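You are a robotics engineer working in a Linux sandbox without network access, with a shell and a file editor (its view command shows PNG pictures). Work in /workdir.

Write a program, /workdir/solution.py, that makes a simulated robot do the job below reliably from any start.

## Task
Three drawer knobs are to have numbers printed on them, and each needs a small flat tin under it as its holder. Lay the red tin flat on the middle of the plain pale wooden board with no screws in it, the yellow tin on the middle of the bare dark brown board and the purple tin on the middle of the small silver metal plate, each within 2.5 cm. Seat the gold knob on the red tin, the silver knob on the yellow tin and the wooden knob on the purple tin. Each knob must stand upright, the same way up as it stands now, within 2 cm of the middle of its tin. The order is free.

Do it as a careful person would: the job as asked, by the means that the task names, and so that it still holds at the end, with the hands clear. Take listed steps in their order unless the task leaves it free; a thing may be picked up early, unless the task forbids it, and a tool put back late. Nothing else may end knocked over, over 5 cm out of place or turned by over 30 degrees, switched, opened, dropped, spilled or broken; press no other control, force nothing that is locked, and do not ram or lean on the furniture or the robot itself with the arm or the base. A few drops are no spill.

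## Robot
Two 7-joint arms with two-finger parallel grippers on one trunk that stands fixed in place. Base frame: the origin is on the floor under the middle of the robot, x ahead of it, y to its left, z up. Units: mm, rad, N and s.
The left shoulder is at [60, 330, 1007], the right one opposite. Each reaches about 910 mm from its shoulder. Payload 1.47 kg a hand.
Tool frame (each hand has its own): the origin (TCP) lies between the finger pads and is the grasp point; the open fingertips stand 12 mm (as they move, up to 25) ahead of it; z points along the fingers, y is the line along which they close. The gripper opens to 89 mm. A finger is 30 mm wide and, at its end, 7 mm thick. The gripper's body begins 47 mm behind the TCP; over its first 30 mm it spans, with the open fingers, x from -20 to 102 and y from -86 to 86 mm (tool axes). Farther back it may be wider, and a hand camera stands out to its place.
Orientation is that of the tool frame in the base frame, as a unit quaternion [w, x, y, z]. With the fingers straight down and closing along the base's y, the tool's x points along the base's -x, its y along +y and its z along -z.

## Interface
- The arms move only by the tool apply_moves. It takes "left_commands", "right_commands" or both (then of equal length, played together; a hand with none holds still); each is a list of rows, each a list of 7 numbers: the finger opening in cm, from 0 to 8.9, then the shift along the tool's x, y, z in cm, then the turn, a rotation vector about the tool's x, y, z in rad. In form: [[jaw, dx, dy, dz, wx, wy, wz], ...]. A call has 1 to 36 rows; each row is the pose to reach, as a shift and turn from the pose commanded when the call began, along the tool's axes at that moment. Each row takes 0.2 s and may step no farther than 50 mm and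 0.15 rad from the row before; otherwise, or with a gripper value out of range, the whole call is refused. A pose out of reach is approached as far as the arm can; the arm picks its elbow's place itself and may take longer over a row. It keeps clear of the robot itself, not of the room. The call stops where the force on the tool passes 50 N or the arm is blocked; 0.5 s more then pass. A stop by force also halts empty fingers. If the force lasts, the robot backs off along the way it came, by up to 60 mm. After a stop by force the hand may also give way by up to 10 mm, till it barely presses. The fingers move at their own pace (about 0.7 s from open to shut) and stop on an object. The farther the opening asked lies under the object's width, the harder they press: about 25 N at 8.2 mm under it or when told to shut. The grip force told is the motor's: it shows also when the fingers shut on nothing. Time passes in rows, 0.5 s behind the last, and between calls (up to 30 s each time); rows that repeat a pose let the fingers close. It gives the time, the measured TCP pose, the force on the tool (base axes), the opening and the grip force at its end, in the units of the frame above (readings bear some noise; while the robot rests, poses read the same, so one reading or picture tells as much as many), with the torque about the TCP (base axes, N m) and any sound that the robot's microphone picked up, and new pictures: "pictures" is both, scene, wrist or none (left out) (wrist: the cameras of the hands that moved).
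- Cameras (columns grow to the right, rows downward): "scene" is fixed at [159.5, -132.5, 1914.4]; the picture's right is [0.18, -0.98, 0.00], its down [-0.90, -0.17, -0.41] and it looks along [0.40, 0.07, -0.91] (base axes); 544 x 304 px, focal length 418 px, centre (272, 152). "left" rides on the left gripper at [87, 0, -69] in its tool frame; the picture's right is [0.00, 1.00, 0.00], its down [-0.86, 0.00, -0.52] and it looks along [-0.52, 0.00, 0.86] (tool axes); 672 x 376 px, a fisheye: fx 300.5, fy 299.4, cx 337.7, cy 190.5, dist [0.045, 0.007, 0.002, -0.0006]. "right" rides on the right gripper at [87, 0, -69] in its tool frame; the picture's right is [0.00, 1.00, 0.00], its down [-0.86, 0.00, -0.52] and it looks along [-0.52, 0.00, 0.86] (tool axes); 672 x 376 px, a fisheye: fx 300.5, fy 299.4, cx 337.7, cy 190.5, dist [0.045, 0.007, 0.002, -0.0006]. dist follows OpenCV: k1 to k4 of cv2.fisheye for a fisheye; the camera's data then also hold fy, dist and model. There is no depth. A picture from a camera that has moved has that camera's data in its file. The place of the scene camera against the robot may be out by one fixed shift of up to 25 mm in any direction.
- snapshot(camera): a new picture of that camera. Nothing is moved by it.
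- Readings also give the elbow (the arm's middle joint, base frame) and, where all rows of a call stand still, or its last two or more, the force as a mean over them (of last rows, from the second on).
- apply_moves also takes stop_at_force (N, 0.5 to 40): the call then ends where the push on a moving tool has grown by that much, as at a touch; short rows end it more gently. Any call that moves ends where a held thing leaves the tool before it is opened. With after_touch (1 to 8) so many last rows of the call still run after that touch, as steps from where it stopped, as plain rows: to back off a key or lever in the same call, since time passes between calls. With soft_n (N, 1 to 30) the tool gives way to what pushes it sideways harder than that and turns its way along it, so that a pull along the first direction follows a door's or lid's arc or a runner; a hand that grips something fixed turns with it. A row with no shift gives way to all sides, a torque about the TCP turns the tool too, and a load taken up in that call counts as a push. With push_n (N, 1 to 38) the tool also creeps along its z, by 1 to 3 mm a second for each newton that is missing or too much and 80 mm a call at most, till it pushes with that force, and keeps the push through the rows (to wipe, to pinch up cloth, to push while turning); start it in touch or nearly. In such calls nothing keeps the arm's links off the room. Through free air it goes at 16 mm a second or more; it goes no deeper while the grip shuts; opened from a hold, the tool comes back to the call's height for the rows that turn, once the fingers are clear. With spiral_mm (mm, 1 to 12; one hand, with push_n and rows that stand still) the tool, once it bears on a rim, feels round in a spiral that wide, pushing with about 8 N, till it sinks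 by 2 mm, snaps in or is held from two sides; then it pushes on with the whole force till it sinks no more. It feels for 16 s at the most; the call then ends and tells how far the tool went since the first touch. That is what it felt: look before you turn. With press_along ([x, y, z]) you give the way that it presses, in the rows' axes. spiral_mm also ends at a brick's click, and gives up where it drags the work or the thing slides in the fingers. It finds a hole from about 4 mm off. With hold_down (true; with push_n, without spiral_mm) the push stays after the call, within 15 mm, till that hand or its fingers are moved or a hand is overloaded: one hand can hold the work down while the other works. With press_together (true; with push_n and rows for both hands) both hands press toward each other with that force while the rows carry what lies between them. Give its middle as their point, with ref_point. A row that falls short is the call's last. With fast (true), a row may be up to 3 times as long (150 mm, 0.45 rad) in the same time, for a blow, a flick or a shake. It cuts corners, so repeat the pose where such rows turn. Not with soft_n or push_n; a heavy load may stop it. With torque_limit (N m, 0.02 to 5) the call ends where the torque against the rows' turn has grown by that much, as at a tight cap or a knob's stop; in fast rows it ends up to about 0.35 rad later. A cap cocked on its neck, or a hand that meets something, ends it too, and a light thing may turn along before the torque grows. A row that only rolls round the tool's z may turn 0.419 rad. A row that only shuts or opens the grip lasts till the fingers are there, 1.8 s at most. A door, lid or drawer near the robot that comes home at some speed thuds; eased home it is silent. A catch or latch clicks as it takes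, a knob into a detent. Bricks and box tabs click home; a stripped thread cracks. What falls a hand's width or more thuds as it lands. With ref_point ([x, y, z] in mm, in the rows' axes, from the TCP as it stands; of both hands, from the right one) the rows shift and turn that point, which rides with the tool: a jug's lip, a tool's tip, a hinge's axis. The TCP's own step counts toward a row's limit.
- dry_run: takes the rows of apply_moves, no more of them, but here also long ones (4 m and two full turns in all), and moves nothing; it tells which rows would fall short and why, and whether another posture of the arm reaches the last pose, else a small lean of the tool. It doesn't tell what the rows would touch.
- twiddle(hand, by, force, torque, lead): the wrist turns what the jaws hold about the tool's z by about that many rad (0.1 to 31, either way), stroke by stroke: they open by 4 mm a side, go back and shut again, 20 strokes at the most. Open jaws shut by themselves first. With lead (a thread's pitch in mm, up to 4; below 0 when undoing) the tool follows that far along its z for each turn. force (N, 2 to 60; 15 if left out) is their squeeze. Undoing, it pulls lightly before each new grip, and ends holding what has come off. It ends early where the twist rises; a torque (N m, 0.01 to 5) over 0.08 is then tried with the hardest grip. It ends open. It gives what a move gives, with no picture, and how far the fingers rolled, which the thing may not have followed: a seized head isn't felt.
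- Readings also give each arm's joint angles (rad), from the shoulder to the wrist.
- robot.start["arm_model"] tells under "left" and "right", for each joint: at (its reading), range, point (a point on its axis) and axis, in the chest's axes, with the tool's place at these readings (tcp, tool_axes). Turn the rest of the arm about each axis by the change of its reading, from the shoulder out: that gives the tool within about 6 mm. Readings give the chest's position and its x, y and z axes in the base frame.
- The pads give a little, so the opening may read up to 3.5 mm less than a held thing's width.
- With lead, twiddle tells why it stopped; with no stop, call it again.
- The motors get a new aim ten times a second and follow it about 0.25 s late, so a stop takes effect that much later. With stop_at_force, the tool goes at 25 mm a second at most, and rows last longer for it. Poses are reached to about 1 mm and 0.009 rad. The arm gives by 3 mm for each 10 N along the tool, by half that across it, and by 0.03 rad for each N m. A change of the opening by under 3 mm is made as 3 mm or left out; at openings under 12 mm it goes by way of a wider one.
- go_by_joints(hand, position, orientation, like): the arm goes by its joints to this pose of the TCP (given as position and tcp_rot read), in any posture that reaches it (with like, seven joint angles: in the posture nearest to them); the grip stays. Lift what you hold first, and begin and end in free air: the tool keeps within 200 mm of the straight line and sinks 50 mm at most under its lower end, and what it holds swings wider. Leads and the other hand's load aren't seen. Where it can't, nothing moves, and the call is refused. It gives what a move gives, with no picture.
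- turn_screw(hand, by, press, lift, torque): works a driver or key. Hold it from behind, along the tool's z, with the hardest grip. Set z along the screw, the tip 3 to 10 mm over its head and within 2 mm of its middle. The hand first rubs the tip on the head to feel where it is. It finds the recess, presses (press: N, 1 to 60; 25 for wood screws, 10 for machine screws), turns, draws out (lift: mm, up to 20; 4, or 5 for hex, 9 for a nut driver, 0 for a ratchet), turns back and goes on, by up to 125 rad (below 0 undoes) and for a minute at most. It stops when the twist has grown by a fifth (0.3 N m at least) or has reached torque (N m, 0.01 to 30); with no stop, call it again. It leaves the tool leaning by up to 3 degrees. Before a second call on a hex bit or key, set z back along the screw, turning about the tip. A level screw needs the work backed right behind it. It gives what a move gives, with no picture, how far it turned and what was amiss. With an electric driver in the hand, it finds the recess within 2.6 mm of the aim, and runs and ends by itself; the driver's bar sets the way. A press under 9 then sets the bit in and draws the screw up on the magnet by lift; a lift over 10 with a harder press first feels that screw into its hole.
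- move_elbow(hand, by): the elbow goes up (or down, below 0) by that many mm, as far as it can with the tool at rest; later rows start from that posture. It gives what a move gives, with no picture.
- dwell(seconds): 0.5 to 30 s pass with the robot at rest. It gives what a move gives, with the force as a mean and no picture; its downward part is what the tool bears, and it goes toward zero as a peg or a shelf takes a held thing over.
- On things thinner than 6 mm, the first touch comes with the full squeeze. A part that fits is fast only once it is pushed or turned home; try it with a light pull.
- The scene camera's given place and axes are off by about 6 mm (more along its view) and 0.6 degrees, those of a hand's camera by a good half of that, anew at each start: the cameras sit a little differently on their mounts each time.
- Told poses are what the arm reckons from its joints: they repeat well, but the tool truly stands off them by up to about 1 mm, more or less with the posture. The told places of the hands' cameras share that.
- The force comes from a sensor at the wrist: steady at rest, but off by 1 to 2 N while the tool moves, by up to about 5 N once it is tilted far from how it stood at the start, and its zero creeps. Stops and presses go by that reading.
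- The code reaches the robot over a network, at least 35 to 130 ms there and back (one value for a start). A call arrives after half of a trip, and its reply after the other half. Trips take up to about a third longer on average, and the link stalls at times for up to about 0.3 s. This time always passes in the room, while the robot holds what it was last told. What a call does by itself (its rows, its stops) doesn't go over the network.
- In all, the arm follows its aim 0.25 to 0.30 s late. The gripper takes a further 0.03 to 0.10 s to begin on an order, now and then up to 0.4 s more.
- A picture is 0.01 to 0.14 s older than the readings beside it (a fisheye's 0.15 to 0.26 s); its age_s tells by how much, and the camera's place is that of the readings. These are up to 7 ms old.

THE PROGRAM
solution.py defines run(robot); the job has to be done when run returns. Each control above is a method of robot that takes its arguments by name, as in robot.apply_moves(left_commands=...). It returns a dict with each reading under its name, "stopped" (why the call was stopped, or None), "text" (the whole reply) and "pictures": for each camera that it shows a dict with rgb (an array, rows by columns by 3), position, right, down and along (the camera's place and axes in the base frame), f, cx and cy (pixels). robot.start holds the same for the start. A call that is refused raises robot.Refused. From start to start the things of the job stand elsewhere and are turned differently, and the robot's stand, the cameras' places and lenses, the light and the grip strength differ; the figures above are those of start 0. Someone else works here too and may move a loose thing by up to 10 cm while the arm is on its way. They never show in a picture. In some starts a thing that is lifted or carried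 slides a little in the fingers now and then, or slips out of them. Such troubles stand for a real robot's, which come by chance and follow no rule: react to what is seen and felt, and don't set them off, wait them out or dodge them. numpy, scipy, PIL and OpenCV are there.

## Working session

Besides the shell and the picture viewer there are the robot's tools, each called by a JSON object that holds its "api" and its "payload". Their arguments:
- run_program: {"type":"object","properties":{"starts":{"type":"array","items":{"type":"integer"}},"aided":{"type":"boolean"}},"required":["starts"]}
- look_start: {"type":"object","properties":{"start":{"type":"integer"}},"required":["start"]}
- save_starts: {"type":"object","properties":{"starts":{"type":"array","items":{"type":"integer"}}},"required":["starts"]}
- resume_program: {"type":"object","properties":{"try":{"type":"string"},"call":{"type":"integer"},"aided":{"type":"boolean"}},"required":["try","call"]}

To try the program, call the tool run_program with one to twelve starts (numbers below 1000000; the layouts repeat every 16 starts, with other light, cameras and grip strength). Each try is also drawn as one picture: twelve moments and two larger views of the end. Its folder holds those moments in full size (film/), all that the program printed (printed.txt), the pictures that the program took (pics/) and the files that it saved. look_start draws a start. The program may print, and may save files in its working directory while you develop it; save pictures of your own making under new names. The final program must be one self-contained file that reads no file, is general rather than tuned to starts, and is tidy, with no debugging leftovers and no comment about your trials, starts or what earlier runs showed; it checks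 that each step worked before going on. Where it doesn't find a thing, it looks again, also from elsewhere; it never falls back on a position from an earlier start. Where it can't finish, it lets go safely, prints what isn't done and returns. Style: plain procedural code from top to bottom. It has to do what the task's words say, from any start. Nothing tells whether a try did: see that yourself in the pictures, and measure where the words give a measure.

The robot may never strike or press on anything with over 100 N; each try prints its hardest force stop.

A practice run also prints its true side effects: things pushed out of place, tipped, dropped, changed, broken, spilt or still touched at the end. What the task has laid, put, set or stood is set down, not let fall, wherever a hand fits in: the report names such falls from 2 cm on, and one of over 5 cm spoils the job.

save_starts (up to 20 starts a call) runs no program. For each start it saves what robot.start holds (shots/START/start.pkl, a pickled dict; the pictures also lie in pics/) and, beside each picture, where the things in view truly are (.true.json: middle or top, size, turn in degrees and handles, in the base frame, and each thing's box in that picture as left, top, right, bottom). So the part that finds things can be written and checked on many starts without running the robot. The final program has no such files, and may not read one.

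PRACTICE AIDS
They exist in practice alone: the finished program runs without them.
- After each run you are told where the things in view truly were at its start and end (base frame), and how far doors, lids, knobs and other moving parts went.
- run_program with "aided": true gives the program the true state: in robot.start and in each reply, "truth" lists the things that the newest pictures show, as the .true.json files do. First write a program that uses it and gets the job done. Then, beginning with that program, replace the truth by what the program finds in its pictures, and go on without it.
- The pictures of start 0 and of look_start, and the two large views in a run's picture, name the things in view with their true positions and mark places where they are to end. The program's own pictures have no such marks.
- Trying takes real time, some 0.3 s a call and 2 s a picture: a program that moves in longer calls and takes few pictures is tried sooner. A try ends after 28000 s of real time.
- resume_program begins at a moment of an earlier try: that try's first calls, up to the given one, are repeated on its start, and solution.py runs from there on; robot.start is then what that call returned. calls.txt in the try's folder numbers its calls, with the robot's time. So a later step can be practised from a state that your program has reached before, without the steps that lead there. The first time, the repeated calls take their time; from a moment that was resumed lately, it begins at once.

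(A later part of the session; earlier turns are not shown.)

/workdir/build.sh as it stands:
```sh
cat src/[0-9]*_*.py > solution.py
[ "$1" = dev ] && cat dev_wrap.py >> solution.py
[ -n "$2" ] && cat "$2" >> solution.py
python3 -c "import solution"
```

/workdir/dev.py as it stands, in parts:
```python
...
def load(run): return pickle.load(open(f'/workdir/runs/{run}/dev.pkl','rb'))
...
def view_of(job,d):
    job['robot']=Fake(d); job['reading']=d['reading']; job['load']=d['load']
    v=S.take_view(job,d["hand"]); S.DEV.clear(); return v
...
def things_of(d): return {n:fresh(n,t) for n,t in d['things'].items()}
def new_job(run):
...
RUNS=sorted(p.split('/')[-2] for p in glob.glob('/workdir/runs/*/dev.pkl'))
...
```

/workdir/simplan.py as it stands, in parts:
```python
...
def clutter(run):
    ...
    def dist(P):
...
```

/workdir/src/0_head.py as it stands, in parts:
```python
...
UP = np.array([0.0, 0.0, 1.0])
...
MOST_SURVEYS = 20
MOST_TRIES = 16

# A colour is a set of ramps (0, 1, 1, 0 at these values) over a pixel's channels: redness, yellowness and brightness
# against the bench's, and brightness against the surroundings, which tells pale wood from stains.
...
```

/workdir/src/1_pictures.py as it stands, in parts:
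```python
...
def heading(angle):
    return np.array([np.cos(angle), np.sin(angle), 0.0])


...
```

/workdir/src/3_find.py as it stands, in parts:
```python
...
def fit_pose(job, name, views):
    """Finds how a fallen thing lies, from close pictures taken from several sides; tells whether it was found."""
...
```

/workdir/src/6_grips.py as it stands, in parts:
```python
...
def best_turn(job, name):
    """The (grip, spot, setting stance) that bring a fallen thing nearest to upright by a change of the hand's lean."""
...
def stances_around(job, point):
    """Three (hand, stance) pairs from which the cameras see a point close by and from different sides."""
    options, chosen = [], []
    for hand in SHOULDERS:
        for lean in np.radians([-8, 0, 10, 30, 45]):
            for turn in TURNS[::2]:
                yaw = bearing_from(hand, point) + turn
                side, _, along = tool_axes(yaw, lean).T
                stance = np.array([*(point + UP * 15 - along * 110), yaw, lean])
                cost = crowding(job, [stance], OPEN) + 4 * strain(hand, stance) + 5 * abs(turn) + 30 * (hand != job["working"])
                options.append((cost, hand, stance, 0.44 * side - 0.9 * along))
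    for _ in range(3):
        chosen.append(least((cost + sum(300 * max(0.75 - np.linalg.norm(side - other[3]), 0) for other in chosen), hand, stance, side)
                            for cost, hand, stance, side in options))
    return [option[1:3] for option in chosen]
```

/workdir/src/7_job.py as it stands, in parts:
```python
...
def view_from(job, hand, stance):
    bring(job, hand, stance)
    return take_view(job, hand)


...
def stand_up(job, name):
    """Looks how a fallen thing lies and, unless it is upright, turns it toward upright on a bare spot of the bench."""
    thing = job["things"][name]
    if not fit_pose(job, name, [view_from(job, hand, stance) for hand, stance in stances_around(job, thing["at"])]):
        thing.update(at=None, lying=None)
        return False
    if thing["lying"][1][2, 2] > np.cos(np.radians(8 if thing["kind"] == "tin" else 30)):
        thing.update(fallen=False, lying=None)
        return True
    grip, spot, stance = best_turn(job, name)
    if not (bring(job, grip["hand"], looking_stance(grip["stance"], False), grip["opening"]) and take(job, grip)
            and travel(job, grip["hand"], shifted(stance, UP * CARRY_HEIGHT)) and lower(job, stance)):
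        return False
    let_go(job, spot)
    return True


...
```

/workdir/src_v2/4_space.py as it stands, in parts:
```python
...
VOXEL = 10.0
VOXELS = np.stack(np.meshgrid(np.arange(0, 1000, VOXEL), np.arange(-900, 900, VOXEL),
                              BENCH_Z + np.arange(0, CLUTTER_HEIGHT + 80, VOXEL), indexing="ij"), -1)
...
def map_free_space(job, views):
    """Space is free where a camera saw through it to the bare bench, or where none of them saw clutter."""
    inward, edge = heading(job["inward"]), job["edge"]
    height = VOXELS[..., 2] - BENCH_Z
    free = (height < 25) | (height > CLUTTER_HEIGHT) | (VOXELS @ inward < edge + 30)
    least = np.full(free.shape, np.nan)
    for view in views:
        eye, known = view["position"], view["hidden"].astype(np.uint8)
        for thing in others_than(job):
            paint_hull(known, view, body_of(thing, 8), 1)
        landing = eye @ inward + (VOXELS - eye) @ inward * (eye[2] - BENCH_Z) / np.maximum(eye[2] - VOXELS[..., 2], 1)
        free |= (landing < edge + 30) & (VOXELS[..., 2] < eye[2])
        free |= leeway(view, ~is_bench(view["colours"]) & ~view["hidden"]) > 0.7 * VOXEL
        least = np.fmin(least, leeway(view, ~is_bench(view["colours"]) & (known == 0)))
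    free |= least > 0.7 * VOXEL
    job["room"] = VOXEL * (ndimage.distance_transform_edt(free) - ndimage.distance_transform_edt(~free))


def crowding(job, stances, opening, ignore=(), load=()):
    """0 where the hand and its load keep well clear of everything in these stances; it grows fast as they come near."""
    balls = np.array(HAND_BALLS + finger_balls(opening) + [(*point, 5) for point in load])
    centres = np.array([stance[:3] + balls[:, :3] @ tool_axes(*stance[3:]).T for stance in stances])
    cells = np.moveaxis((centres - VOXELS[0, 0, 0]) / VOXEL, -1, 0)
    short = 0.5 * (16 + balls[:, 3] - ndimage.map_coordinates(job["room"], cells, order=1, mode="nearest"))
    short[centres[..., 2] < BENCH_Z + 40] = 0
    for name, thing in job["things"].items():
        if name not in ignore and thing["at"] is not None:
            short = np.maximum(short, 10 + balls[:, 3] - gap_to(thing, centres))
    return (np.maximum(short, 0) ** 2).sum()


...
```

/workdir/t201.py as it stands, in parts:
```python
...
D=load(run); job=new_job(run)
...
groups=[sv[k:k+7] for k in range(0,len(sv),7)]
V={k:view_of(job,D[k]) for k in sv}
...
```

View /workdir/v/t.png

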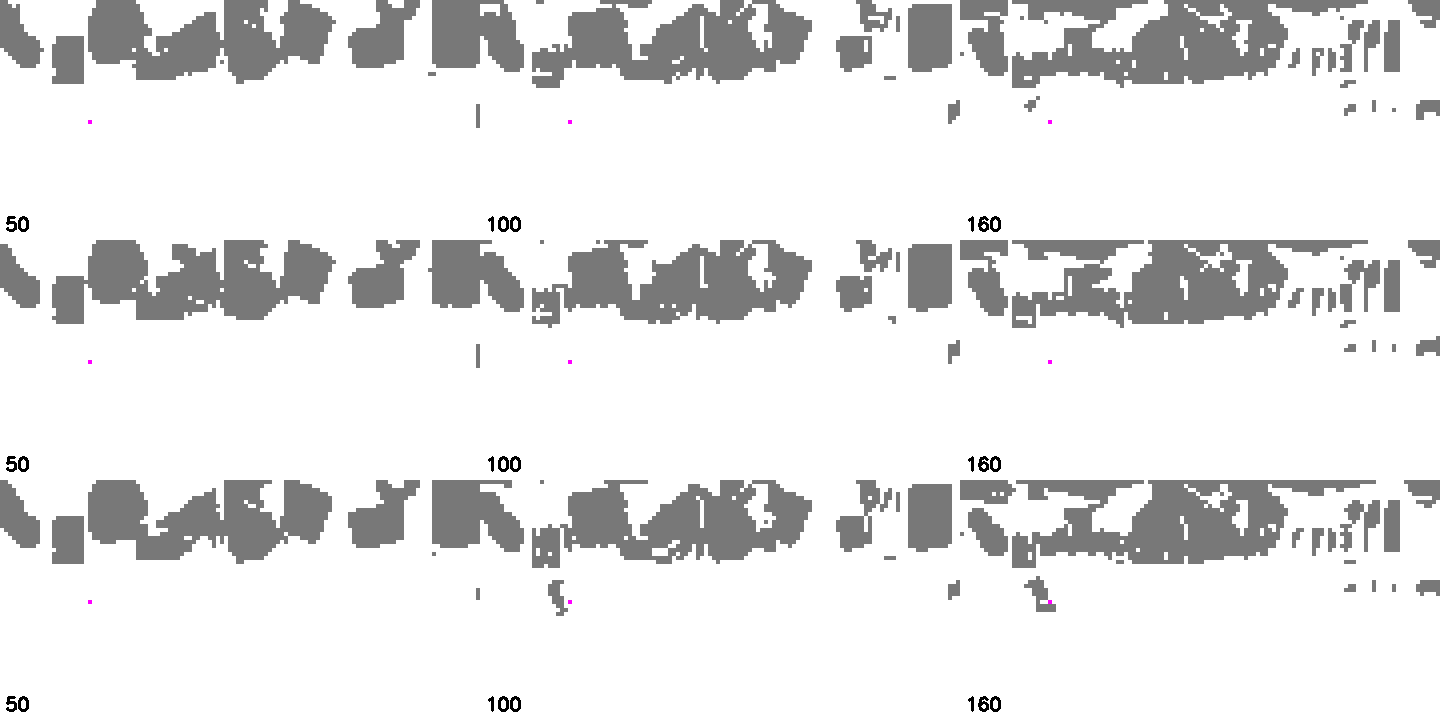

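View /workdir/v/u.png

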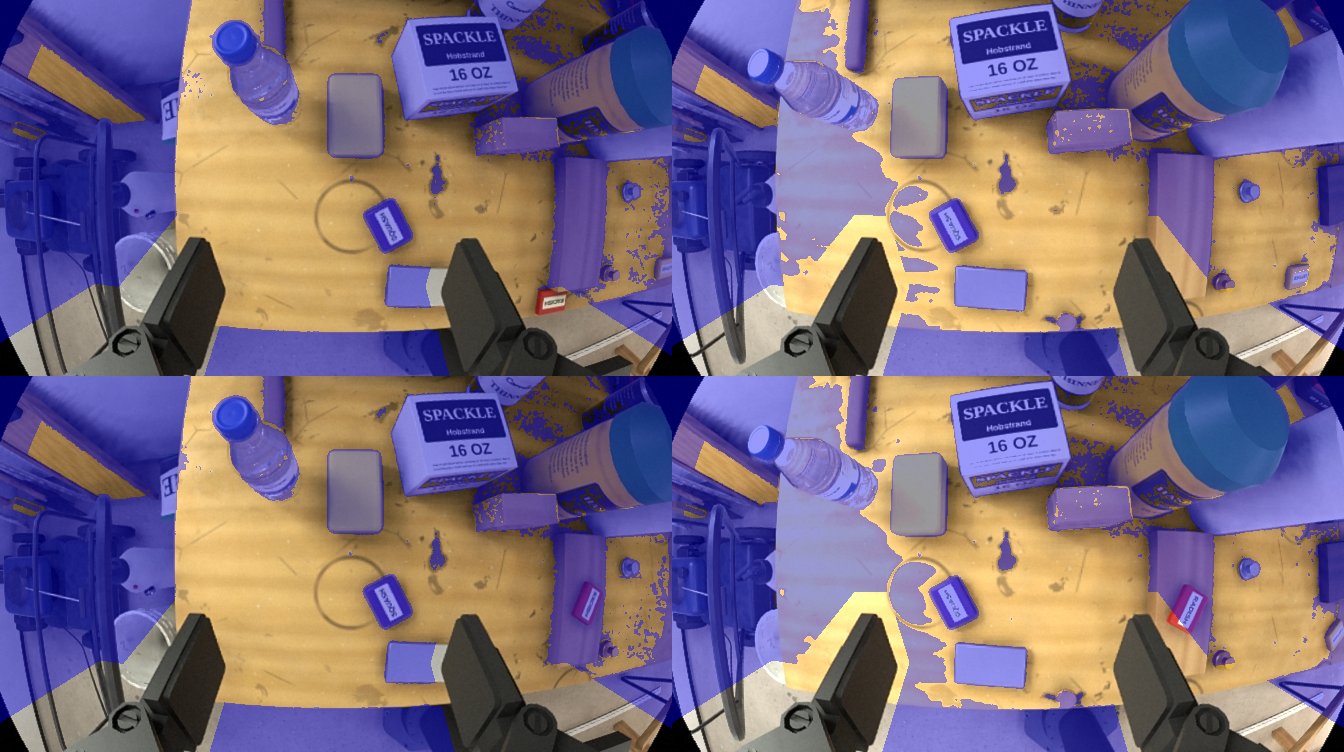

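```bash
cd /workdir && cat >> t201.py <<'E'
g=groups[-1]; k=sorted(g,key=lambda k:-D[k]['view']['position'][1])[1]
for r,c in [(150,130),(170,160),(200,150),(100,130),(180,200),(250,250),(200,330),(200,400)]:
    print(D[k]['view']['rgb'][r,c], np.round(V[k]['colours'][r,c]*100))
print({h:np.round(c*100) for h,c in job['bench colour'].items()})
E
python3 t201.py | tail -9; cat simplan.py
```

```text
[255 255 177] [-22. -12.  58.   0.]
[254 248 158] [-20.  -4.  56.  -2.]
[255 253 166] [-21.  -6.  57.  -1.]
[201 180 146] [-12. -29.  28. -10.]
[255 239 150] [-16.  -2.  52.  -1.]
[203 165 104] [ -2.  -2.  19. -27.]
[208 171 110] [ -3.  -5.  20. -10.]
[236 189 112] [-0.  2. 29.  2.]
{'left': array([ 22.,  48., 497.], dtype=float32), 'right': array([ 32.,  52., 484.], dtype=float32)}
from dev import *
import copy
np.set_printoptions(precision=1,suppress=True,linewidth=200)
def clutter(run):
    D=load(run); T={t['name']:t for d in D[:nsurvey(D)] for t in d['truth']}
    a,b=np.array(T['wipes tub']['centre'][:2]),np.array(T['paper towel roll']['centre'][:2])
    ang=np.arctan2(*(a-b)[::-1])-np.arctan2(135,20); R=np.array([[np.cos(ang),-np.sin(ang)],[np.sin(ang),np.cos(ang)]])
    def dist(P):
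        q=np.concatenate([(P[...,:2]-b)@R+[810,-85],P[...,2:]-880],-1); o={}
        def comb(e,u): return np.hypot(np.maximum(e,0),np.maximum(u,0))+np.minimum(np.maximum(e,u),0)
        def cyl(x,y,r,h): return comb(np.hypot(q[...,0]-x,q[...,1]-y)-r,q[...,2]-h)
        def box(x,y,l,w,h,yaw): return S.gap_to(dict(kind='b',fallen=False,at=np.array([x,y,0.]),size=(l,w,h),yaw=np.radians(yaw)),q)
        def cap(p0,p1,r):
            p0,p1=np.array(p0,float),np.array(p1,float); t=np.clip((q-p0)@(p1-p0)/((p1-p0)@(p1-p0)),0,1); return np.linalg.norm(q-p0-t[...,None]*(p1-p0),axis=-1)-r
        o=dict(roll=cyl(810,-85,56,270),wipes=cyl(830,50,56,255),block=box(775,150,90,40,90,-85),spackle=box(860,250,120,100,110,-80),bottle=cyl(820,480,32,215),
          sponge=box(800,375,110,70,40,0),bit=cap((713,-172,227),(760,-192,227),4),chuck=cap((765,-195,227),(800,-208,227),23),drill=cap((810,-211,227),(920,-250,227),34),
          batt=box(860,-230,76,116,62,-110),batt2=box(830,-400,76,116,62,8),charger=box(840,-560,150,120,70,0),screws=box(600,-720,90,200,120,0))
        return o
    return dist
def simulate(run,verbose=False):
    D=load(run); job=new_job(run); N=nsurvey(D); V=[view_of(job,d) for d in D[:N]]; job['load']=None
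    job['things']=things_of(D[N])
    S.map_free_space(job,V); dist=clutter(run)
    job.update(opening=dict(left=89.,right=89.),working=None,reading={**{h+'_opening':89. for h in S.SHOULDERS},**{h+'_joint angles':[1]*7 for h in S.SHOULDERS}})
    st={h:S.rest_stance(h) for h in S.SHOULDERS}; worst={}
    def move(job,hand,wps,opening=None,step=30,**k0):
        if opening is not None: job['opening'][hand]=job['reading'][hand+'_opening']=opening
        ss=S.steps_along([st[hand],*wps],6); st[hand]=wps[-1]
        balls=np.array(S.HAND_BALLS+S.finger_balls(job['reading'][hand+'_opening'])+[(*p,0) for p in S.load_points(job,hand)])
        C=np.array([s[:3]+balls[:,:3]@S.tool_axes(*s[3:]).T for s in ss])
        o={k:(v-balls[:,3]).min() for k,v in dist(C).items()}
        for n,t in job['things'].items():
            if n!=job['cur'] and not (n in (S.GOALS.get(job['cur']),S.GOALS.get(S.GOALS.get(job['cur'])))): o[n]=(S.gap_to(t,C)-balls[:,3]).min()+5
        k=min(o,key=o.get); key=(job['cur'],job['phase']); sr=max(S.strain(hand,s) for s in ss)
        if key not in worst or o[k]<worst[key][0]: worst[key]=(o[k],k)
        if sr>40: worst[(job['cur'],job['phase']+' STRAIN')]=(-sr,'')
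        if job['load']: job['hmax']=max(job.get('hmax',0),C[:,len(balls)-len(S.load_points(job,hand)):,2].min(1).max()-880)
        if k0.get('stop_at_force')==2.5: st[hand]=S.shifted(st[hand],S.UP*6); return False
        return True
    def set_fingers(job,hand,o):
        job['opening'][hand]=o; job['reading'][hand+'_opening']=job['w'] if o==0 else o; job['reading'][hand+'_gripper_force']=job['reading'][hand+'_wrist_force']=0; return job['reading'][hand+'_opening']
    saved={k:getattr(S,k) for k in('move','set_fingers','stance_of','hand_pose','locate','take_view','take')}
    def take(job,g): job['w']=g['width']; return saved['take'](job,g)
    S.take=take
    S.move=move; S.set_fingers=set_fingers; S.stance_of=lambda j,h:st[h]; S.hand_pose=lambda j,h:(st[h][:3],S.tool_axes(*st[h][3:])); S.locate=lambda *a,**k:True; S.take_view=lambda *a:None
    S.LOG.clear(); hs=[]
    for name in S.GOALS:
        job['cur']=name; job['phase']='pick'; job['hmax']=0
        assert S.pick(job,name); job['phase']='place'; assert S.place(job,name); hs.append(int(job['hmax']))
    for k,v in saved.items(): setattr(S,k,v)
    print(run,'carry',hs,'|',' ; '.join('%s %s %.0f %s'%(*k,*v) for k,v in worst.items() if v[0]<14))
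    if verbose: print('\n'.join(S.LOG))
    return job
if __name__=='__main__':
    for run in RUNS:
        if len(sys.argv)<2 or any(run.startswith(a) for a in sys.argv[1:]): simulate(run,len(sys.argv)==2 and 'start' in sys.argv[1])
```

```bash
cd /workdir && python3 - <<'E'
import re
def sub(f,a,b):
    s=open(f).read(); assert s.count(a)==1,(f,a,s.count(a)); open(f,'w').write(s.replace(a,b))
sub('src/4_space.py','''    """Space is free where a camera saw through it to the bare bench, or where none of them saw clutter."""''',
'''    """Space is free where a camera saw through it to the bare bench, or where none of them saw clutter.

    The known things and overexposed wood don't count as clutter.
    """''')
sub('src/4_space.py','    least = np.full(free.shape, np.nan)\n','    nearest = np.full(free.shape, np.nan)\n')
sub('src/4_space.py','''        eye, known = view["position"], view["hidden"].astype(np.uint8)
''','''        eye, glare = view["position"], (view["rgb"][..., 0] > 248) & (view["rgb"][..., 2] < 210)
        known = (view["hidden"] | glare).astype(np.uint8)
''')
sub('src/4_space.py','least = np.fmin(least, leeway','nearest = np.fmin(nearest, leeway')
sub('src/4_space.py','free |= least > 0.7','free |= nearest > 0.7')
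sub('src/4_space.py','''def crowding(job''','''def room_at(job, points):
    """How far each point lies from the clutter."""
    cells = np.moveaxis((points - VOXELS[0, 0, 0]) / VOXEL, -1, 0)
    return ndimage.map_coordinates(job["room"], cells, order=1, mode="nearest")


def crowding(job''')
sub('src/4_space.py','''    cells = np.moveaxis((centres - VOXELS[0, 0, 0]) / VOXEL, -1, 0)
    short = 0.5 * (16 + balls[:, 3] - ndimage.map_coordinates(job["room"], cells, order=1, mode="nearest"))
''','''    short = 0.5 * (16 + balls[:, 3] - room_at(job, centres))
''')
sub('src/7_job.py','''    if not fit_pose(job, name, [view_from(job, hand, stance) for hand, stance in stances_around(job, thing["at"])]):
        thing''','''    in_clutter = room_at(job, np.array([thing["at"] + UP * 60]))[0] < 25
    if in_clutter or not fit_pose(job, name, [view_from(job, *option) for option in stances_around(job, thing["at"])]):
        thing''')
sub('src/7_job.py','''    grip, spot, stance = best_turn(job, name)
    if not (bring''','''    grip, spot, stance = best_turn(job, name)
    if grip["cost"] > MOST_EFFORT:
        thing.update(at=None, lying=None)
        return False
    if not (bring''')
sub('src/0_head.py','MOST_TRIES = 16\n','MOST_TRIES = 16\nMOST_EFFORT = 1500\n')
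E
sh build.sh dev && python3 t201.py | head -5
cat > test_map.py <<'E'
"""true clutter voxels that the map calls free with room, and room above true things, for every survey of the runs"""
from simplan import *
import multiprocessing as mp
def one(run):
    cv2.setNumThreads(1)
    D=load(run); job=new_job(run); dist=clutter(run); job['load']=None
    sv=[k for k in range(len(D)) if D[k]['tag'][0]=='survey']; groups=[sv[k:k+7] for k in range(0,len(sv),7)][:3]
    sub=(slice(35,95),slice(20,160),slice(4,27)); T=dist(S.VOXELS[sub]); out=[]
    for g in groups:
        V=[view_of(job,D[k]) for k in g]; job['things']=things_of(D[min(g[-1]+1,len(D)-1)]); S.map_free_space(job,V)
        r=job['room'][sub]; front=S.VOXELS[sub]@S.heading(job['inward'])-job['edge']<300
        worst={k:int(r[(t<0)&front].max()) for k,t in T.items() if ((t<0)&front).any()}
        rooms=[int(S.room_at(job,np.array([t['at']+S.UP*60]))[0]) for t in job['things'].values() if t['at'] is not None]
        t=np.min(list(T.values()),0); ph=((r<0)&(t>60)&(S.VOXELS[sub]@S.heading(job['inward'])-job['edge']<220)&(abs(S.VOXELS[sub]@S.heading(job['inward']+np.pi/2))<520)).sum()
        out.append('%s room %d phantom %d'%({k:v for k,v in worst.items() if v>15},min(rooms),ph))
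    return run+' '+' | '.join(out)
for l in mp.Pool().map(one,[r for r in RUNS if r[:3] in('011','014','015','016')]): print(l)
E
python3 test_map.py
```

```text
0 left 10 [644.6 380.7 908.4  -1.1   0.5] [-63.2  30. ] 89.0
8 left 34 [644.6 380.7 908.4  -1.1   0.5] [-63.2  30. ] 89.0
23 left 10 [644.6 380.7 908.4  -1.1   0.5] [-63.2  30. ] 89.0
34 left 239 [641.5 386.9 907.8  -1.1   0.4] [-63.2  22. ] 79
45 left 11 [642.9 375.2 910.2   0.5   0.4] [26.8 22. ] 74
011_start36 {'charger': 41, 'screws': 78} room 64 phantom 39 | {'charger': 33} room 67 phantom 302 | {'charger': 44, 'screws': 136} room 42 phantom 85
011_start45 {'charger': 41, 'screws': 30} room 90 phantom 51 | {'block': 57, 'charger': 34} room 96 phantom 37
011_start52 {'screws': 64} room 65 phantom 0 | {'block': 37} room 97 phantom 39
011_start59 {} room 22 phantom 147 | {} room 80 phantom 142
014_start64 {'block': 36, 'charger': 43, 'screws': 110} room 60 phantom 406 | {'block': 34, 'charger': 44, 'screws': 106} room 36 phantom 404 | {'wipes': 17, 'block': 17, 'charger': 44, 'screws': 104} room 20 phantom 421
014_start69 {'charger': 45, 'screws': 67} room 24 phantom 177 | {'wipes': 20, 'charger': 45, 'screws': 70} room 79 phantom 164 | {'charger': 45, 'screws': 64} room 66 phantom 160
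014_start71 {'block': 24, 'screws': 50} room 84 phantom 0 | {'block': 37, 'screws': 50} room 85 phantom 9 | {'block': 36, 'screws': 50} room 85 phantom 0
014_start74 {'charger': 41, 'screws': 22} room 61 phantom 23 | {'charger': 41, 'screws': 17} room 62 phantom 26 | {'charger': 37} room 57 phantom 29
015_start200 {'block': 17, 'charger': 37, 'screws': 22} room 91 phantom 63 | {'block': 22, 'charger': 37, 'screws': 22} room 100 phantom 54
015_start201 {'charger': 24, 'screws': 76} room 60 phantom 303 | {'charger': 30, 'screws': 90} room 59 phantom 336 | {'charger': 33, 'screws': 81} room 60 phantom 294
015_start202 {'block': 20, 'charger': 41, 'screws': 43} room 61 phantom 26 | {'charger': 41, 'screws': 42} room 62 phantom 20
015_start203 {'charger': 28} room 21 phantom 82 | {'charger': 28} room 91 phantom 85 | {'charger': 28, 'screws': 17} room 90 phantom 86
015_start204 {'charger': 44, 'screws': 64} room 18 phantom 0 | {'charger': 44, 'screws': 59} room 94 phantom 0
015_start205 {} room 92 phantom 62 | {} room 92 phantom 20
015_start206 {'charger': 41, 'screws': 64} room 78 phantom 7 | {'charger': 43, 'screws': 59} room 79 phantom 0
015_start207 {'block': 24, 'charger': 37, 'screws': 36} room 60 phantom 23 | {'block': 36, 'charger': 37, 'screws': 30} room 47 phantom 23
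016_start75 {'wipes': 22, 'charger': 30} room 29 phantom 98 | {'wipes': 30, 'charger': 30} room 31 phantom 91 | {'wipes': 22, 'charger': 31} room 31 phantom 92
016_start76 {'charger': 37, 'screws': 57} room 10 phantom 0 | {'block': 22, 'charger': 41, 'screws': 53} room 9 phantom 0 | {'charger': 41, 'screws': 57} room 9 phantom 5
016_start81 {'block': 31, 'charger': 41, 'screws': 28} room 65 phantom 38 | {'block': 37, 'charger': 37, 'screws': 24} room 65 phantom 38 | {'block': 37, 'charger': 37, 'screws': 28} room 65 phantom 38
016_start83 {'charger': 41, 'screws': 64} room 73 phantom 40 | {'charger': 37, 'screws': 60} room 71 phantom 129 | {'charger': 41, 'screws': 60} room 73 phantom 0
```

```bash
cd /workdir && python3 test_map.py > new.txt; sed -i 's/\[\.\.\., 0\] > 248/[..., 0] > 258/' solution.py && python3 test_map.py > old.txt; sh build.sh dev; diff old.txt new.txt | sed "s/'charger': [0-9]*//g; s/'screws': [0-9]*//g; s/, //g"
```

```text
2c2
< 011_start45 {} room 90 phantom 51 | {'block': 57} room 96 phantom 43
---
> 011_start45 {} room 90 phantom 51 | {'block': 57} room 96 phantom 37
10c10
< 015_start201 {} room 56 phantom 391 | {} room 57 phantom 416 | {} room 57 phantom 330
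---
> 015_start201 {} room 60 phantom 303 | {} room 59 phantom 336 | {} room 60 phantom 294
12c12
< 015_start203 {} room 21 phantom 82 | {} room 91 phantom 85 | {} room 90 phantom 86
---
> 015_start203 {} room 21 phantom 82 | {} room 91 phantom 85 | {} room 90 phantom 86
18c18
< 016_start76 {} room 10 phantom 1 | {'block': 22} room 9 phantom 2 | {} room 9 phantom 6
---
> 016_start76 {} room 10 phantom 0 | {'block': 22} room 9 phantom 0 | {} room 9 phantom 5
20c20
< 016_start83 {} room 73 phantom 40 | {} room 71 phantom 129 | {} room 73 phantom 123
---
> 016_start83 {} room 73 phantom 40 | {} room 71 phantom 129 | {} room 73 phantom 0
```

```bash
cd /workdir && grep -n "room_at\|in_clutter\|MOST_EFFORT\|glare" src/*.py && python3 - <<'E'
def sub(f,a,b):
    s=open(f).read(); assert s.count(a)==1,(f,a,s.count(a)); open(f,'w').write(s.replace(a,b))
sub('src/4_space.py','''def room_at(job, points):
    """How far each point lies from the clutter."""
    cells = np.moveaxis((points - VOXELS[0, 0, 0]) / VOXEL, -1, 0)
    return ndimage.map_coordinates(job["room"], cells, order=1, mode="nearest")


''','')
sub('src/4_space.py','''    short = 0.5 * (16 + balls[:, 3] - room_at(job, centres))
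''','''    cells = np.moveaxis((centres - VOXELS[0, 0, 0]) / VOXEL, -1, 0)
    short = 0.5 * (16 + balls[:, 3] - ndimage.map_coordinates(job["room"], cells, order=1, mode="nearest"))
''')
sub('src/7_job.py','''    in_clutter = room_at(job, np.array([thing["at"] + UP * 60]))[0] < 25
    if in_clutter or not fit_pose(job, name, [view_from(job, *option) for option in stances_around(job, thing["at"])]):
''','''    views = [view_from(job, hand, stance) for hand, stance in stances_around(job, thing["at"])]
    if not (views and fit_pose(job, name, views)):
''')
sub('src/6_grips.py','''    """Three (hand, stance) pairs from which the cameras see a point close by and from different sides."""''',
'''    """Up to three (hand, stance) pairs from which the cameras safely see a point close by and from different sides."""''')
sub('src/6_grips.py','''    return [option[1:3] for option in chosen]''','''    return [(hand, stance) for cost, hand, stance, _ in chosen if cost < MOST_EFFORT]''')
E
sed -n '/^def stand_up/,/^def is_done/p' src/7_job.py; sh build.sh; python3 -m pyflakes solution.py 2>&1 | head; awk '{ if (length($0)>m) m=length($0) } END {print m}' solution.py; tail -3 solution.py
```

```text
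src/0_head.py:29:MOST_EFFORT = 1500
src/4_space.py:32:        eye, glare = view["position"], (view["rgb"][..., 0] > 248) & (view["rgb"][..., 2] < 210)
src/4_space.py:33:        known = (view["hidden"] | glare).astype(np.uint8)
src/4_space.py:44:def room_at(job, points):
src/4_space.py:54:    short = 0.5 * (16 + balls[:, 3] - room_at(job, centres))
src/7_job.py:143:    in_clutter = room_at(job, np.array([thing["at"] + UP * 60]))[0] < 25
src/7_job.py:144:    if in_clutter or not fit_pose(job, name, [view_from(job, *option) for option in stances_around(job, thing["at"])]):
src/7_job.py:151:    if grip["cost"] > MOST_EFFORT:
def stand_up(job, name):
    """Looks how a fallen thing lies and, unless it is upright, turns it toward upright on a bare spot of the bench."""
    thing = job["things"][name]
    views = [view_from(job, hand, stance) for hand, stance in stances_around(job, thing["at"])]
    if not (views and fit_pose(job, name, views)):
        thing.update(at=None, lying=None)
        return False
    if thing["lying"][1][2, 2] > np.cos(np.radians(8 if thing["kind"] == "tin" else 30)):
        thing.update(fallen=False, lying=None)
        return True
    grip, spot, stance = best_turn(job, name)
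    if grip["cost"] > MOST_EFFORT:
        thing.update(at=None, lying=None)
        return False
    if not (bring(job, grip["hand"], looking_stance(grip["stance"], False), grip["opening"]) and take(job, grip)
            and travel(job, grip["hand"], shifted(stance, UP * CARRY_HEIGHT)) and lower(job, stance)):
        return False
    let_go(job, spot)
    return True


def is_done(job, name):
python3.13: No module named pyflakes
147
    for name, support in GOALS.items():
        if not is_done(job, name):
            print(f"Not done: the {name} is not on the middle of the {support}.")
```

{"api": "run_program", "payload": {"starts": [208,209,210,211,212,213,214,215], "aided": false}}

```text
start 208: the program ran to its end; ended at 250 s after 137 calls; force stops 0; side effects: none; picture: runs/017_start208/film.png
truly, at the start (base frame, mm): seed tin middle [510.0, 80.0, 887.0], turned 0.0 degrees; trim board middle [643.0, 40.0, 895.0], turned 0.0 degrees; spare drawer knob middle [670.0, 134.0, 894.0], turned -10.0 degrees; seed tin middle [612.0, -248.0, 887.0], turned 89.0 degrees; walnut board middle [676.0, -434.0, 892.0], turned -114.0 degrees; spare drawer knob middle [677.0, -178.0, 894.0], turned -53.0 degrees; seed tin middle [636.0, 376.0, 887.0], turned 104.0 degrees; aluminum plate middle [609.0, 271.0, 886.0], turned 61.0 degrees; knob middle [543.0, 168.0, 893.0], turned 99.0 degrees; cordless drill chuck middle [768.0, -146.0, 1107.0], turned to 0.0 degrees (shut 0.0, open 360.0); paper towel roll middle [810.0, -35.0, 1015.0], turned 0.0 degrees
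truly, at the end (base frame, mm): seed tin middle [642.0, 40.0, 917.0], turned 33.0 degrees; trim board middle [643.0, 40.0, 895.0], turned 0.0 degrees; spare drawer knob middle [640.0, 39.0, 938.0], turned 26.0 degrees; seed tin middle [676.0, -434.0, 912.0], turned -10.0 degrees; walnut board middle [676.0, -434.0, 892.0], turned -114.0 degrees; spare drawer knob middle [677.0, -434.0, 933.0], turned -47.0 degrees; seed tin middle [609.0, 270.0, 899.0], turned 84.0 degrees; aluminum plate middle [609.0, 271.0, 886.0], turned 61.0 degrees; knob middle [611.0, 269.0, 919.0], turned 110.0 degrees; deck screw middle [600.0, -670.0, 981.0], slid to 0.0 (shut 0.0, open 27.0)
truly, parts that move: cordless drill chuck turns from 0 (shut) to 360 (open) degrees: 0 at the start, 0 to 0 on the way, 0 at the end; deck screw slides from 0 (shut) to 27 (open) mm: 0 at the start, 0 to 0 on the way, 0 at the end; cordless drill direction switch turns from -28 (shut) to 28 (open) degrees: -28 at the start, -28 to -28 on the way, -28 at the end; cordless drill trigger slides from 0 (shut) to 8 (open) mm: -0 at the start, -0 to -0 on the way, -0 at the end

start 209: the program ran to its end; ended at 314 s after 166 calls; force stops 0; side effects: none; picture: runs/017_start209/film.png
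truly, at the start (base frame, mm): seed tin middle [535.0, -63.0, 887.0], turned -98.0 degrees; trim board middle [652.0, 46.0, 895.0], turned 89.0 degrees; spare drawer knob middle [543.0, -185.0, 894.0], turned 131.0 degrees; seed tin middle [533.0, -445.0, 887.0], turned 36.0 degrees; walnut board middle [655.0, -299.0, 892.0], turned -87.0 degrees; spare drawer knob middle [509.0, -287.0, 894.0], turned -54.0 degrees; seed tin middle [600.0, 216.0, 887.0], turned -24.0 degrees; aluminum plate middle [583.0, 352.0, 886.0], turned 171.0 degrees; knob middle [507.0, 67.0, 893.0], turned -161.0 degrees; cordless drill chuck middle [768.0, -246.0, 1107.0], turned to 0.0 degrees (shut 0.0, open 360.0)
truly, at the end (base frame, mm): seed tin middle [651.0, 43.0, 917.0], turned -43.0 degrees; trim board middle [652.0, 46.0, 895.0], turned 89.0 degrees; spare drawer knob middle [651.0, 41.0, 938.0], turned -178.0 degrees; seed tin middle [654.0, -299.0, 912.0], turned 48.0 degrees; walnut board middle [655.0, -299.0, 892.0], turned -87.0 degrees; spare drawer knob middle [655.0, -301.0, 933.0], turned -97.0 degrees; seed tin middle [584.0, 352.0, 899.0], turned -58.0 degrees; aluminum plate middle [583.0, 352.0, 886.0], turned 171.0 degrees; knob middle [588.0, 355.0, 919.0], turned -169.0 degrees
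truly, parts that move: cordless drill chuck turns from 0 (shut) to 360 (open) degrees: 0 at the start, 0 to 0 on the way, 0 at the end; lawn mower safety bail turns from 0 (shut) to 28 (open) degrees: -0 at the start, -0 to -0 on the way, -0 at the end; cordless drill direction switch turns from -28 (shut) to 28 (open) degrees: -28 at the start, -28 to -28 on the way, -28 at the end; deck screw slides from 0 (shut) to 27 (open) mm: 0 at the start, 0 to 0 on the way, 0 at the end; cordless drill trigger slides from 0 (shut) to 8 (open) mm: -0 at the start, -0 to -0 on the way, -0 at the end

start 210: the program ran to its end; ended at 281 s after 158 calls; force stops 0; side effects: none; picture: runs/017_start210/film.png
truly, at the start (base frame, mm): seed tin middle [468.0, 104.0, 887.0], turned 141.0 degrees; trim board middle [593.0, -10.0, 895.0], turned 0.0 degrees; spare drawer knob middle [480.0, -90.0, 894.0], turned 0.0 degrees; seed tin middle [458.0, -302.0, 887.0], turned 152.0 degrees; walnut board middle [605.0, -281.0, 892.0], turned -58.0 degrees; spare drawer knob middle [544.0, -120.0, 894.0], turned 21.0 degrees; seed tin middle [522.0, 275.0, 887.0], turned 91.0 degrees; aluminum plate middle [600.0, 170.0, 886.0], turned 0.0 degrees; knob middle [643.0, 102.0, 893.0], turned 165.0 degrees; cordless drill chuck middle [718.0, -196.0, 1107.0], turned to 0.0 degrees (shut 0.0, open 360.0); wipes tub cap middle [780.0, 50.0, 1103.0], turned -80.0 degrees; paper towel roll middle [760.0, -85.0, 1015.0], turned 0.0 degrees; wood block middle [725.0, 150.0, 925.0], turned -85.0 degrees
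truly, at the end (base frame, mm): seed tin middle [600.0, -6.0, 917.0], turned 137.0 degrees; trim board middle [595.0, -10.0, 895.0], turned 1.0 degrees; spare drawer knob middle [599.0, -6.0, 938.0], turned 30.0 degrees; seed tin middle [606.0, -283.0, 912.0], turned 96.0 degrees; walnut board middle [605.0, -281.0, 892.0], turned -59.0 degrees; spare drawer knob middle [605.0, -281.0, 933.0], turned 35.0 degrees; seed tin middle [601.0, 171.0, 899.0], turned 74.0 degrees; aluminum plate middle [600.0, 170.0, 886.0], turned 0.0 degrees; knob middle [600.0, 171.0, 919.0], turned -145.0 degrees; cordless drill chuck middle [718.0, -196.0, 1107.0], turned to 0.0 degrees (shut 0.0, open 360.0); deck screw middle [550.0, -720.0, 981.0], slid to 0.0 (shut 0.0, open 27.0)
truly, parts that move: cordless drill chuck turns from 0 (shut) to 360 (open) degrees: 0 at the start, 0 to 0 on the way, 0 at the end; deck screw slides from 0 (shut) to 27 (open) mm: 0 at the start, 0 to 0 on the way, 0 at the end; cordless drill trigger slides from 0 (shut) to 8 (open) mm: -0 at the start, -0 to -0 on the way, -0 at the end; cordless drill direction switch turns from -28 (shut) to 28 (open) degrees: -28 at the start, -28 to -28 on the way, -28 at the end

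start 211: the program ran to its end; ended at 288 s after 163 calls; force stops 0; side effects: none; picture: runs/017_start211/film.png
truly, at the start (base frame, mm): seed tin middle [460.0, 30.0, 887.0], turned 0.0 degrees; trim board middle [593.0, -10.0, 895.0], turned 0.0 degrees; spare drawer knob middle [549.0, -112.0, 894.0], turned -38.0 degrees; seed tin middle [460.0, -298.0, 887.0], turned -147.0 degrees; walnut board middle [600.0, -294.0, 892.0], turned 88.0 degrees; spare drawer knob middle [616.0, -148.0, 894.0], turned 19.0 degrees; seed tin middle [636.0, 295.0, 887.0], turned 41.0 degrees; aluminum plate middle [601.0, 145.0, 886.0], turned -73.0 degrees; knob middle [480.0, 194.0, 893.0], turned 15.0 degrees; cordless drill chuck middle [718.0, -196.0, 1107.0], turned to 0.0 degrees (shut 0.0, open 360.0); wipes tub cap middle [780.0, 50.0, 1103.0], turned -80.0 degrees; wood block middle [725.0, 150.0, 925.0], turned -85.0 degrees; wipes tub middle [780.0, 50.0, 975.0], turned -80.0 degrees; paper towel roll middle [760.0, -85.0, 1015.0], turned 0.0 degrees
truly, at the end (base frame, mm): seed tin middle [593.0, -11.0, 917.0], turned 31.0 degrees; trim board middle [593.0, -10.0, 895.0], turned 0.0 degrees; spare drawer knob middle [594.0, -12.0, 938.0], turned -30.0 degrees; seed tin middle [600.0, -295.0, 912.0], turned -86.0 degrees; walnut board middle [600.0, -294.0, 892.0], turned 88.0 degrees; spare drawer knob middle [600.0, -295.0, 933.0], turned -9.0 degrees; seed tin middle [599.0, 146.0, 899.0], turned -19.0 degrees; aluminum plate middle [601.0, 145.0, 886.0], turned -73.0 degrees; knob middle [600.0, 145.0, 919.0], turned 21.0 degrees; cordless drill chuck middle [718.0, -196.0, 1107.0], turned to 0.0 degrees (shut 0.0,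 open 360.0); deck screw middle [550.0, -720.0, 981.0], slid to 0.0 (shut 0.0, open 27.0)
truly, parts that move: cordless drill chuck turns from 0 (shut) to 360 (open) degrees: 0 at the start, 0 to 0 on the way, 0 at the end; deck screw slides from 0 (shut) to 27 (open) mm: 0 at the start, 0 to 0 on the way, 0 at the end; cordless drill trigger slides from 0 (shut) to 8 (open) mm: -0 at the start, -0 to -0 on the way, -0 at the end; cordless drill direction switch turns from -28 (shut) to 28 (open) degrees: -28 at the start, -28 to -28 on the way, -28 at the end

start 212: the program ran to its end; ended at 245 s after 134 calls; force stops 0; side effects: none; picture: runs/017_start212/film.png
truly, at the start (base frame, mm): seed tin middle [590.0, 78.0, 887.0], turned -92.0 degrees; trim board middle [643.0, -10.0, 895.0], turned 0.0 degrees; spare drawer knob middle [628.0, -141.0, 894.0], turned 37.0 degrees; seed tin middle [519.0, -439.0, 887.0], turned -176.0 degrees; walnut board middle [676.0, -282.0, 892.0], turned 91.0 degrees; spare drawer knob middle [532.0, -226.0, 894.0], turned -129.0 degrees; seed tin middle [649.0, 326.0, 887.0], turned 2.0 degrees; aluminum plate middle [530.0, 240.0, 886.0], turned -13.0 degrees; knob middle [503.0, 151.0, 893.0], turned 36.0 degrees; cordless drill chuck middle [768.0, -196.0, 1107.0], turned to 0.0 degrees (shut 0.0, open 360.0)
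truly, at the end (base frame, mm): seed tin middle [642.0, -11.0, 917.0], turned -137.0 degrees; trim board middle [643.0, -10.0, 895.0], turned 0.0 degrees; spare drawer knob middle [642.0, -11.0, 938.0], turned 32.0 degrees; seed tin middle [676.0, -283.0, 912.0], turned -132.0 degrees; walnut board middle [676.0, -282.0, 892.0], turned 91.0 degrees; spare drawer knob middle [676.0, -283.0, 933.0], turned 164.0 degrees; seed tin middle [530.0, 239.0, 899.0], turned -10.0 degrees; aluminum plate middle [530.0, 240.0, 886.0], turned -13.0 degrees; knob middle [532.0, 237.0, 919.0], turned 48.0 degrees
truly, parts that move: cordless drill chuck turns from 0 (shut) to 360 (open) degrees: 0 at the start, 0 to 0 on the way, 0 at the end; lawn mower safety bail turns from 0 (shut) to 28 (open) degrees: -0 at the start, -0 to -0 on the way, -0 at the end; cordless drill trigger slides from 0 (shut) to 8 (open) mm: -0 at the start, -0 to -0 on the way, -0 at the end; cordless drill direction switch turns from -28 (shut) to 28 (open) degrees: -28 at the start, -28 to -28 on the way, -28 at the end; deck screw slides from 0 (shut) to 27 (open) mm: 0 at the start, 0 to 0 on the way, 0 at the end

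start 213: the program ran to its end; ended at 245 s after 136 calls; force stops 0; side effects: none; picture: runs/017_start213/film.png
truly, at the start (base frame, mm): seed tin middle [465.0, 105.0, 887.0], turned 76.0 degrees; trim board middle [593.0, -10.0, 895.0], turned 0.0 degrees; spare drawer knob middle [611.0, -101.0, 894.0], turned 114.0 degrees; seed tin middle [484.0, -413.0, 887.0], turned -75.0 degrees; walnut board middle [606.0, -429.0, 892.0], turned -82.0 degrees; spare drawer knob middle [451.0, -189.0, 894.0], turned -122.0 degrees; seed tin middle [669.0, 283.0, 887.0], turned -15.0 degrees; aluminum plate middle [600.0, 170.0, 886.0], turned 0.0 degrees; knob middle [576.0, 105.0, 893.0], turned 0.0 degrees; cordless drill chuck middle [718.0, -196.0, 1107.0], turned to 0.0 degrees (shut 0.0, open 360.0); paper towel roll middle [760.0, -85.0, 1015.0], turned 0.0 degrees; wood block middle [725.0, 150.0, 925.0], turned -85.0 degrees; cordless drill middle [808.0, -229.0, 1040.0], turned -110.0 degrees; wipes tub cap middle [780.0, 50.0, 1103.0], turned -80.0 degrees; wipes tub middle [780.0, 50.0, 975.0], turned -80.0 degrees; battery pack middle [810.0, -230.0, 911.0], turned -110.0 degrees
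truly, at the end (base frame, mm): seed tin middle [593.0, -12.0, 917.0], turned 57.0 degrees; trim board middle [593.0, -10.0, 895.0], turned 0.0 degrees; spare drawer knob middle [594.0, -12.0, 938.0], turned 149.0 degrees; seed tin middle [605.0, -429.0, 912.0], turned -130.0 degrees; walnut board middle [606.0, -429.0, 892.0], turned -82.0 degrees; spare drawer knob middle [606.0, -429.0, 933.0], turned -136.0 degrees; seed tin middle [601.0, 170.0, 899.0], turned -47.0 degrees; aluminum plate middle [600.0, 170.0, 886.0], turned 0.0 degrees; knob middle [601.0, 171.0, 919.0], turned -26.0 degrees; cordless drill chuck middle [718.0, -196.0, 1107.0], turned to 0.0 degrees (shut 0.0, open 360.0); deck screw middle [550.0, -720.0, 981.0], slid to 0.0 (shut 0.0, open 27.0)
truly, parts that move: cordless drill chuck turns from 0 (shut) to 360 (open) degrees: 0 at the start, 0 to 0 on the way, 0 at the end; deck screw slides from 0 (shut) to 27 (open) mm: 0 at the start, 0 to 0 on the way, 0 at the end; cordless drill trigger slides from 0 (shut) to 8 (open) mm: -0 at the start, -0 to -0 on the way, -0 at the end; cordless drill direction switch turns from -28 (shut) to 28 (open) degrees: -28 at the start, -28 to -28 on the way, -28 at the end

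start 214: the program ran to its end; ended at 258 s after 137 calls; force stops 0; side effects: none; picture: runs/017_start214/film.png
truly, at the start (base frame, mm): seed tin middle [510.0, 30.0, 887.0], turned 0.0 degrees; trim board middle [643.0, -10.0, 895.0], turned 0.0 degrees; spare drawer knob middle [529.0, -116.0, 894.0], turned 58.0 degrees; seed tin middle [512.0, -293.0, 887.0], turned 87.0 degrees; walnut board middle [633.0, -421.0, 892.0], turned 22.0 degrees; spare drawer knob middle [646.0, -167.0, 894.0], turned 1.0 degrees; seed tin middle [691.0, 430.0, 887.0], turned -80.0 degrees; aluminum plate middle [730.0, 284.0, 886.0], turned 143.0 degrees; knob middle [613.0, 97.0, 893.0], turned 164.0 degrees; cordless drill chuck middle [768.0, -196.0, 1107.0], turned to 0.0 degrees (shut 0.0, open 360.0); wood block middle [775.0, 150.0, 925.0], turned -85.0 degrees
truly, at the end (base frame, mm): seed tin middle [649.0, -15.0, 917.0], turned -30.0 degrees; trim board middle [643.0, -10.0, 895.0], turned 0.0 degrees; spare drawer knob middle [650.0, -18.0, 938.0], turned 55.0 degrees; seed tin middle [631.0, -421.0, 912.0], turned -39.0 degrees; walnut board middle [633.0, -421.0, 892.0], turned 22.0 degrees; spare drawer knob middle [630.0, -421.0, 933.0], turned -9.0 degrees; seed tin middle [732.0, 281.0, 899.0], turned -79.0 degrees; aluminum plate middle [730.0, 284.0, 886.0], turned 143.0 degrees; knob middle [732.0, 278.0, 919.0], turned -133.0 degrees
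truly, parts that move: cordless drill chuck turns from 0 (shut) to 360 (open) degrees: 0 at the start, 0 to 0 on the way, 0 at the end; lawn mower safety bail turns from 0 (shut) to 28 (open) degrees: -0 at the start, -0 to -0 on the way, -0 at the end; cordless drill trigger slides from 0 (shut) to 8 (open) mm: -0 at the start, -0 to -0 on the way, -0 at the end; cordless drill direction switch turns from -28 (shut) to 28 (open) degrees: -28 at the start, -28 to -28 on the way, -28 at the end; deck screw slides from 0 (shut) to 27 (open) mm: 0 at the start, 0 to 0 on the way, 0 at the end

start 215: the program ran to its end; ended at 249 s after 136 calls; force stops 0; side effects: none; picture: runs/017_start215/film.png
truly, at the start (base frame, mm): seed tin middle [460.0, 30.0, 887.0], turned 0.0 degrees; trim board middle [593.0, -10.0, 895.0], turned 0.0 degrees; spare drawer knob middle [616.0, -119.0, 894.0], turned 9.0 degrees; seed tin middle [600.0, -371.0, 887.0], turned 138.0 degrees; walnut board middle [610.0, -260.0, 892.0], turned 0.0 degrees; spare drawer knob middle [457.0, -326.0, 894.0], turned 6.0 degrees; seed tin middle [602.0, 330.0, 887.0], turned 105.0 degrees; aluminum plate middle [557.0, 177.0, 886.0], turned 61.0 degrees; knob middle [589.0, 90.0, 893.0], turned -176.0 degrees; cordless drill chuck middle [718.0, -196.0, 1107.0], turned to 0.0 degrees (shut 0.0, open 360.0); wood block middle [725.0, 150.0, 925.0], turned -85.0 degrees; wipes tub cap middle [780.0, 50.0, 1103.0], turned -80.0 degrees; wipes tub middle [780.0, 50.0, 975.0], turned -80.0 degrees; paper towel roll middle [760.0, -85.0, 1015.0], turned 0.0 degrees
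truly, at the end (base frame, mm): seed tin middle [590.0, -11.0, 917.0], turned -49.0 degrees; trim board middle [593.0, -10.0, 895.0], turned 0.0 degrees; spare drawer knob middle [590.0, -12.0, 938.0], turned 30.0 degrees; seed tin middle [609.0, -261.0, 912.0], turned 97.0 degrees; walnut board middle [610.0, -260.0, 892.0], turned 0.0 degrees; spare drawer knob middle [609.0, -261.0, 933.0], turned 24.0 degrees; seed tin middle [556.0, 176.0, 899.0], turned 72.0 degrees; aluminum plate middle [557.0, 177.0, 886.0], turned 61.0 degrees; knob middle [556.0, 176.0, 919.0], turned -169.0 degrees; cordless drill chuck middle [718.0, -196.0, 1107.0], turned to 0.0 degrees (shut 0.0, open 360.0); deck screw middle [550.0, -720.0, 981.0], slid to 0.0 (shut 0.0, open 27.0)
truly, parts that move: cordless drill chuck turns from 0 (shut) to 360 (open) degrees: 0 at the start, 0 to 0 on the way, 0 at the end; deck screw slides from 0 (shut) to 27 (open) mm: 0 at the start, 0 to 0 on the way, 0 at the end; cordless drill trigger slides from 0 (shut) to 8 (open) mm: -0 at the start, -0 to -0 on the way, -0 at the end; cordless drill direction switch turns from -28 (shut) to 28 (open) degrees: -28 at the start, -28 to -28 on the way, -28 at the end; lawn mower safety bail turns from 0 (shut) to 28 (open) degrees: -0 at the start, -0 to -0 on the way, -0 at the end
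```

```bash
cd /workdir; for d in runs/017_*; do echo "$d printed: $(wc -c < $d/printed.txt) bytes; snapshots $(grep -c snapshot $d/calls.txt); left-tool $(grep -c 'left the tool' $d/calls.txt)"; done; head -20 runs/017_start209/calls.txt | cut -c1-200; cmp solution.py runs/017_start208/solution.py && echo same
```

```text
runs/017_start208 printed: 0 bytes; snapshots 38; left-tool 0
runs/017_start209 printed: 0 bytes; snapshots 49; left-tool 0
runs/017_start210 printed: 0 bytes; snapshots 48; left-tool 0
runs/017_start211 printed: 0 bytes; snapshots 49; left-tool 0
runs/017_start212 printed: 0 bytes; snapshots 38; left-tool 0
runs/017_start213 printed: 0 bytes; snapshots 38; left-tool 0
runs/017_start214 printed: 0 bytes; snapshots 38; left-tool 0
runs/017_start215 printed: 0 bytes; snapshots 38; left-tool 0
1 5.7 s apply_moves
2 8.6 s apply_moves
3 14.0 s apply_moves
4 17.1 s apply_moves
5 20.2 s apply_moves
6 20.4 s snapshot
7 22.4 s apply_moves
8 22.6 s snapshot
9 24.6 s apply_moves
10 24.7 s snapshot
11 26.7 s apply_moves
12 26.9 s snapshot
13 30.9 s apply_moves
14 34.3 s apply_moves
15 34.4 s snapshot
16 36.5 s apply_moves
17 36.6 s snapshot
18 38.6 s apply_moves
19 38.8 s snapshot
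20 46.3 s apply_moves
same
```

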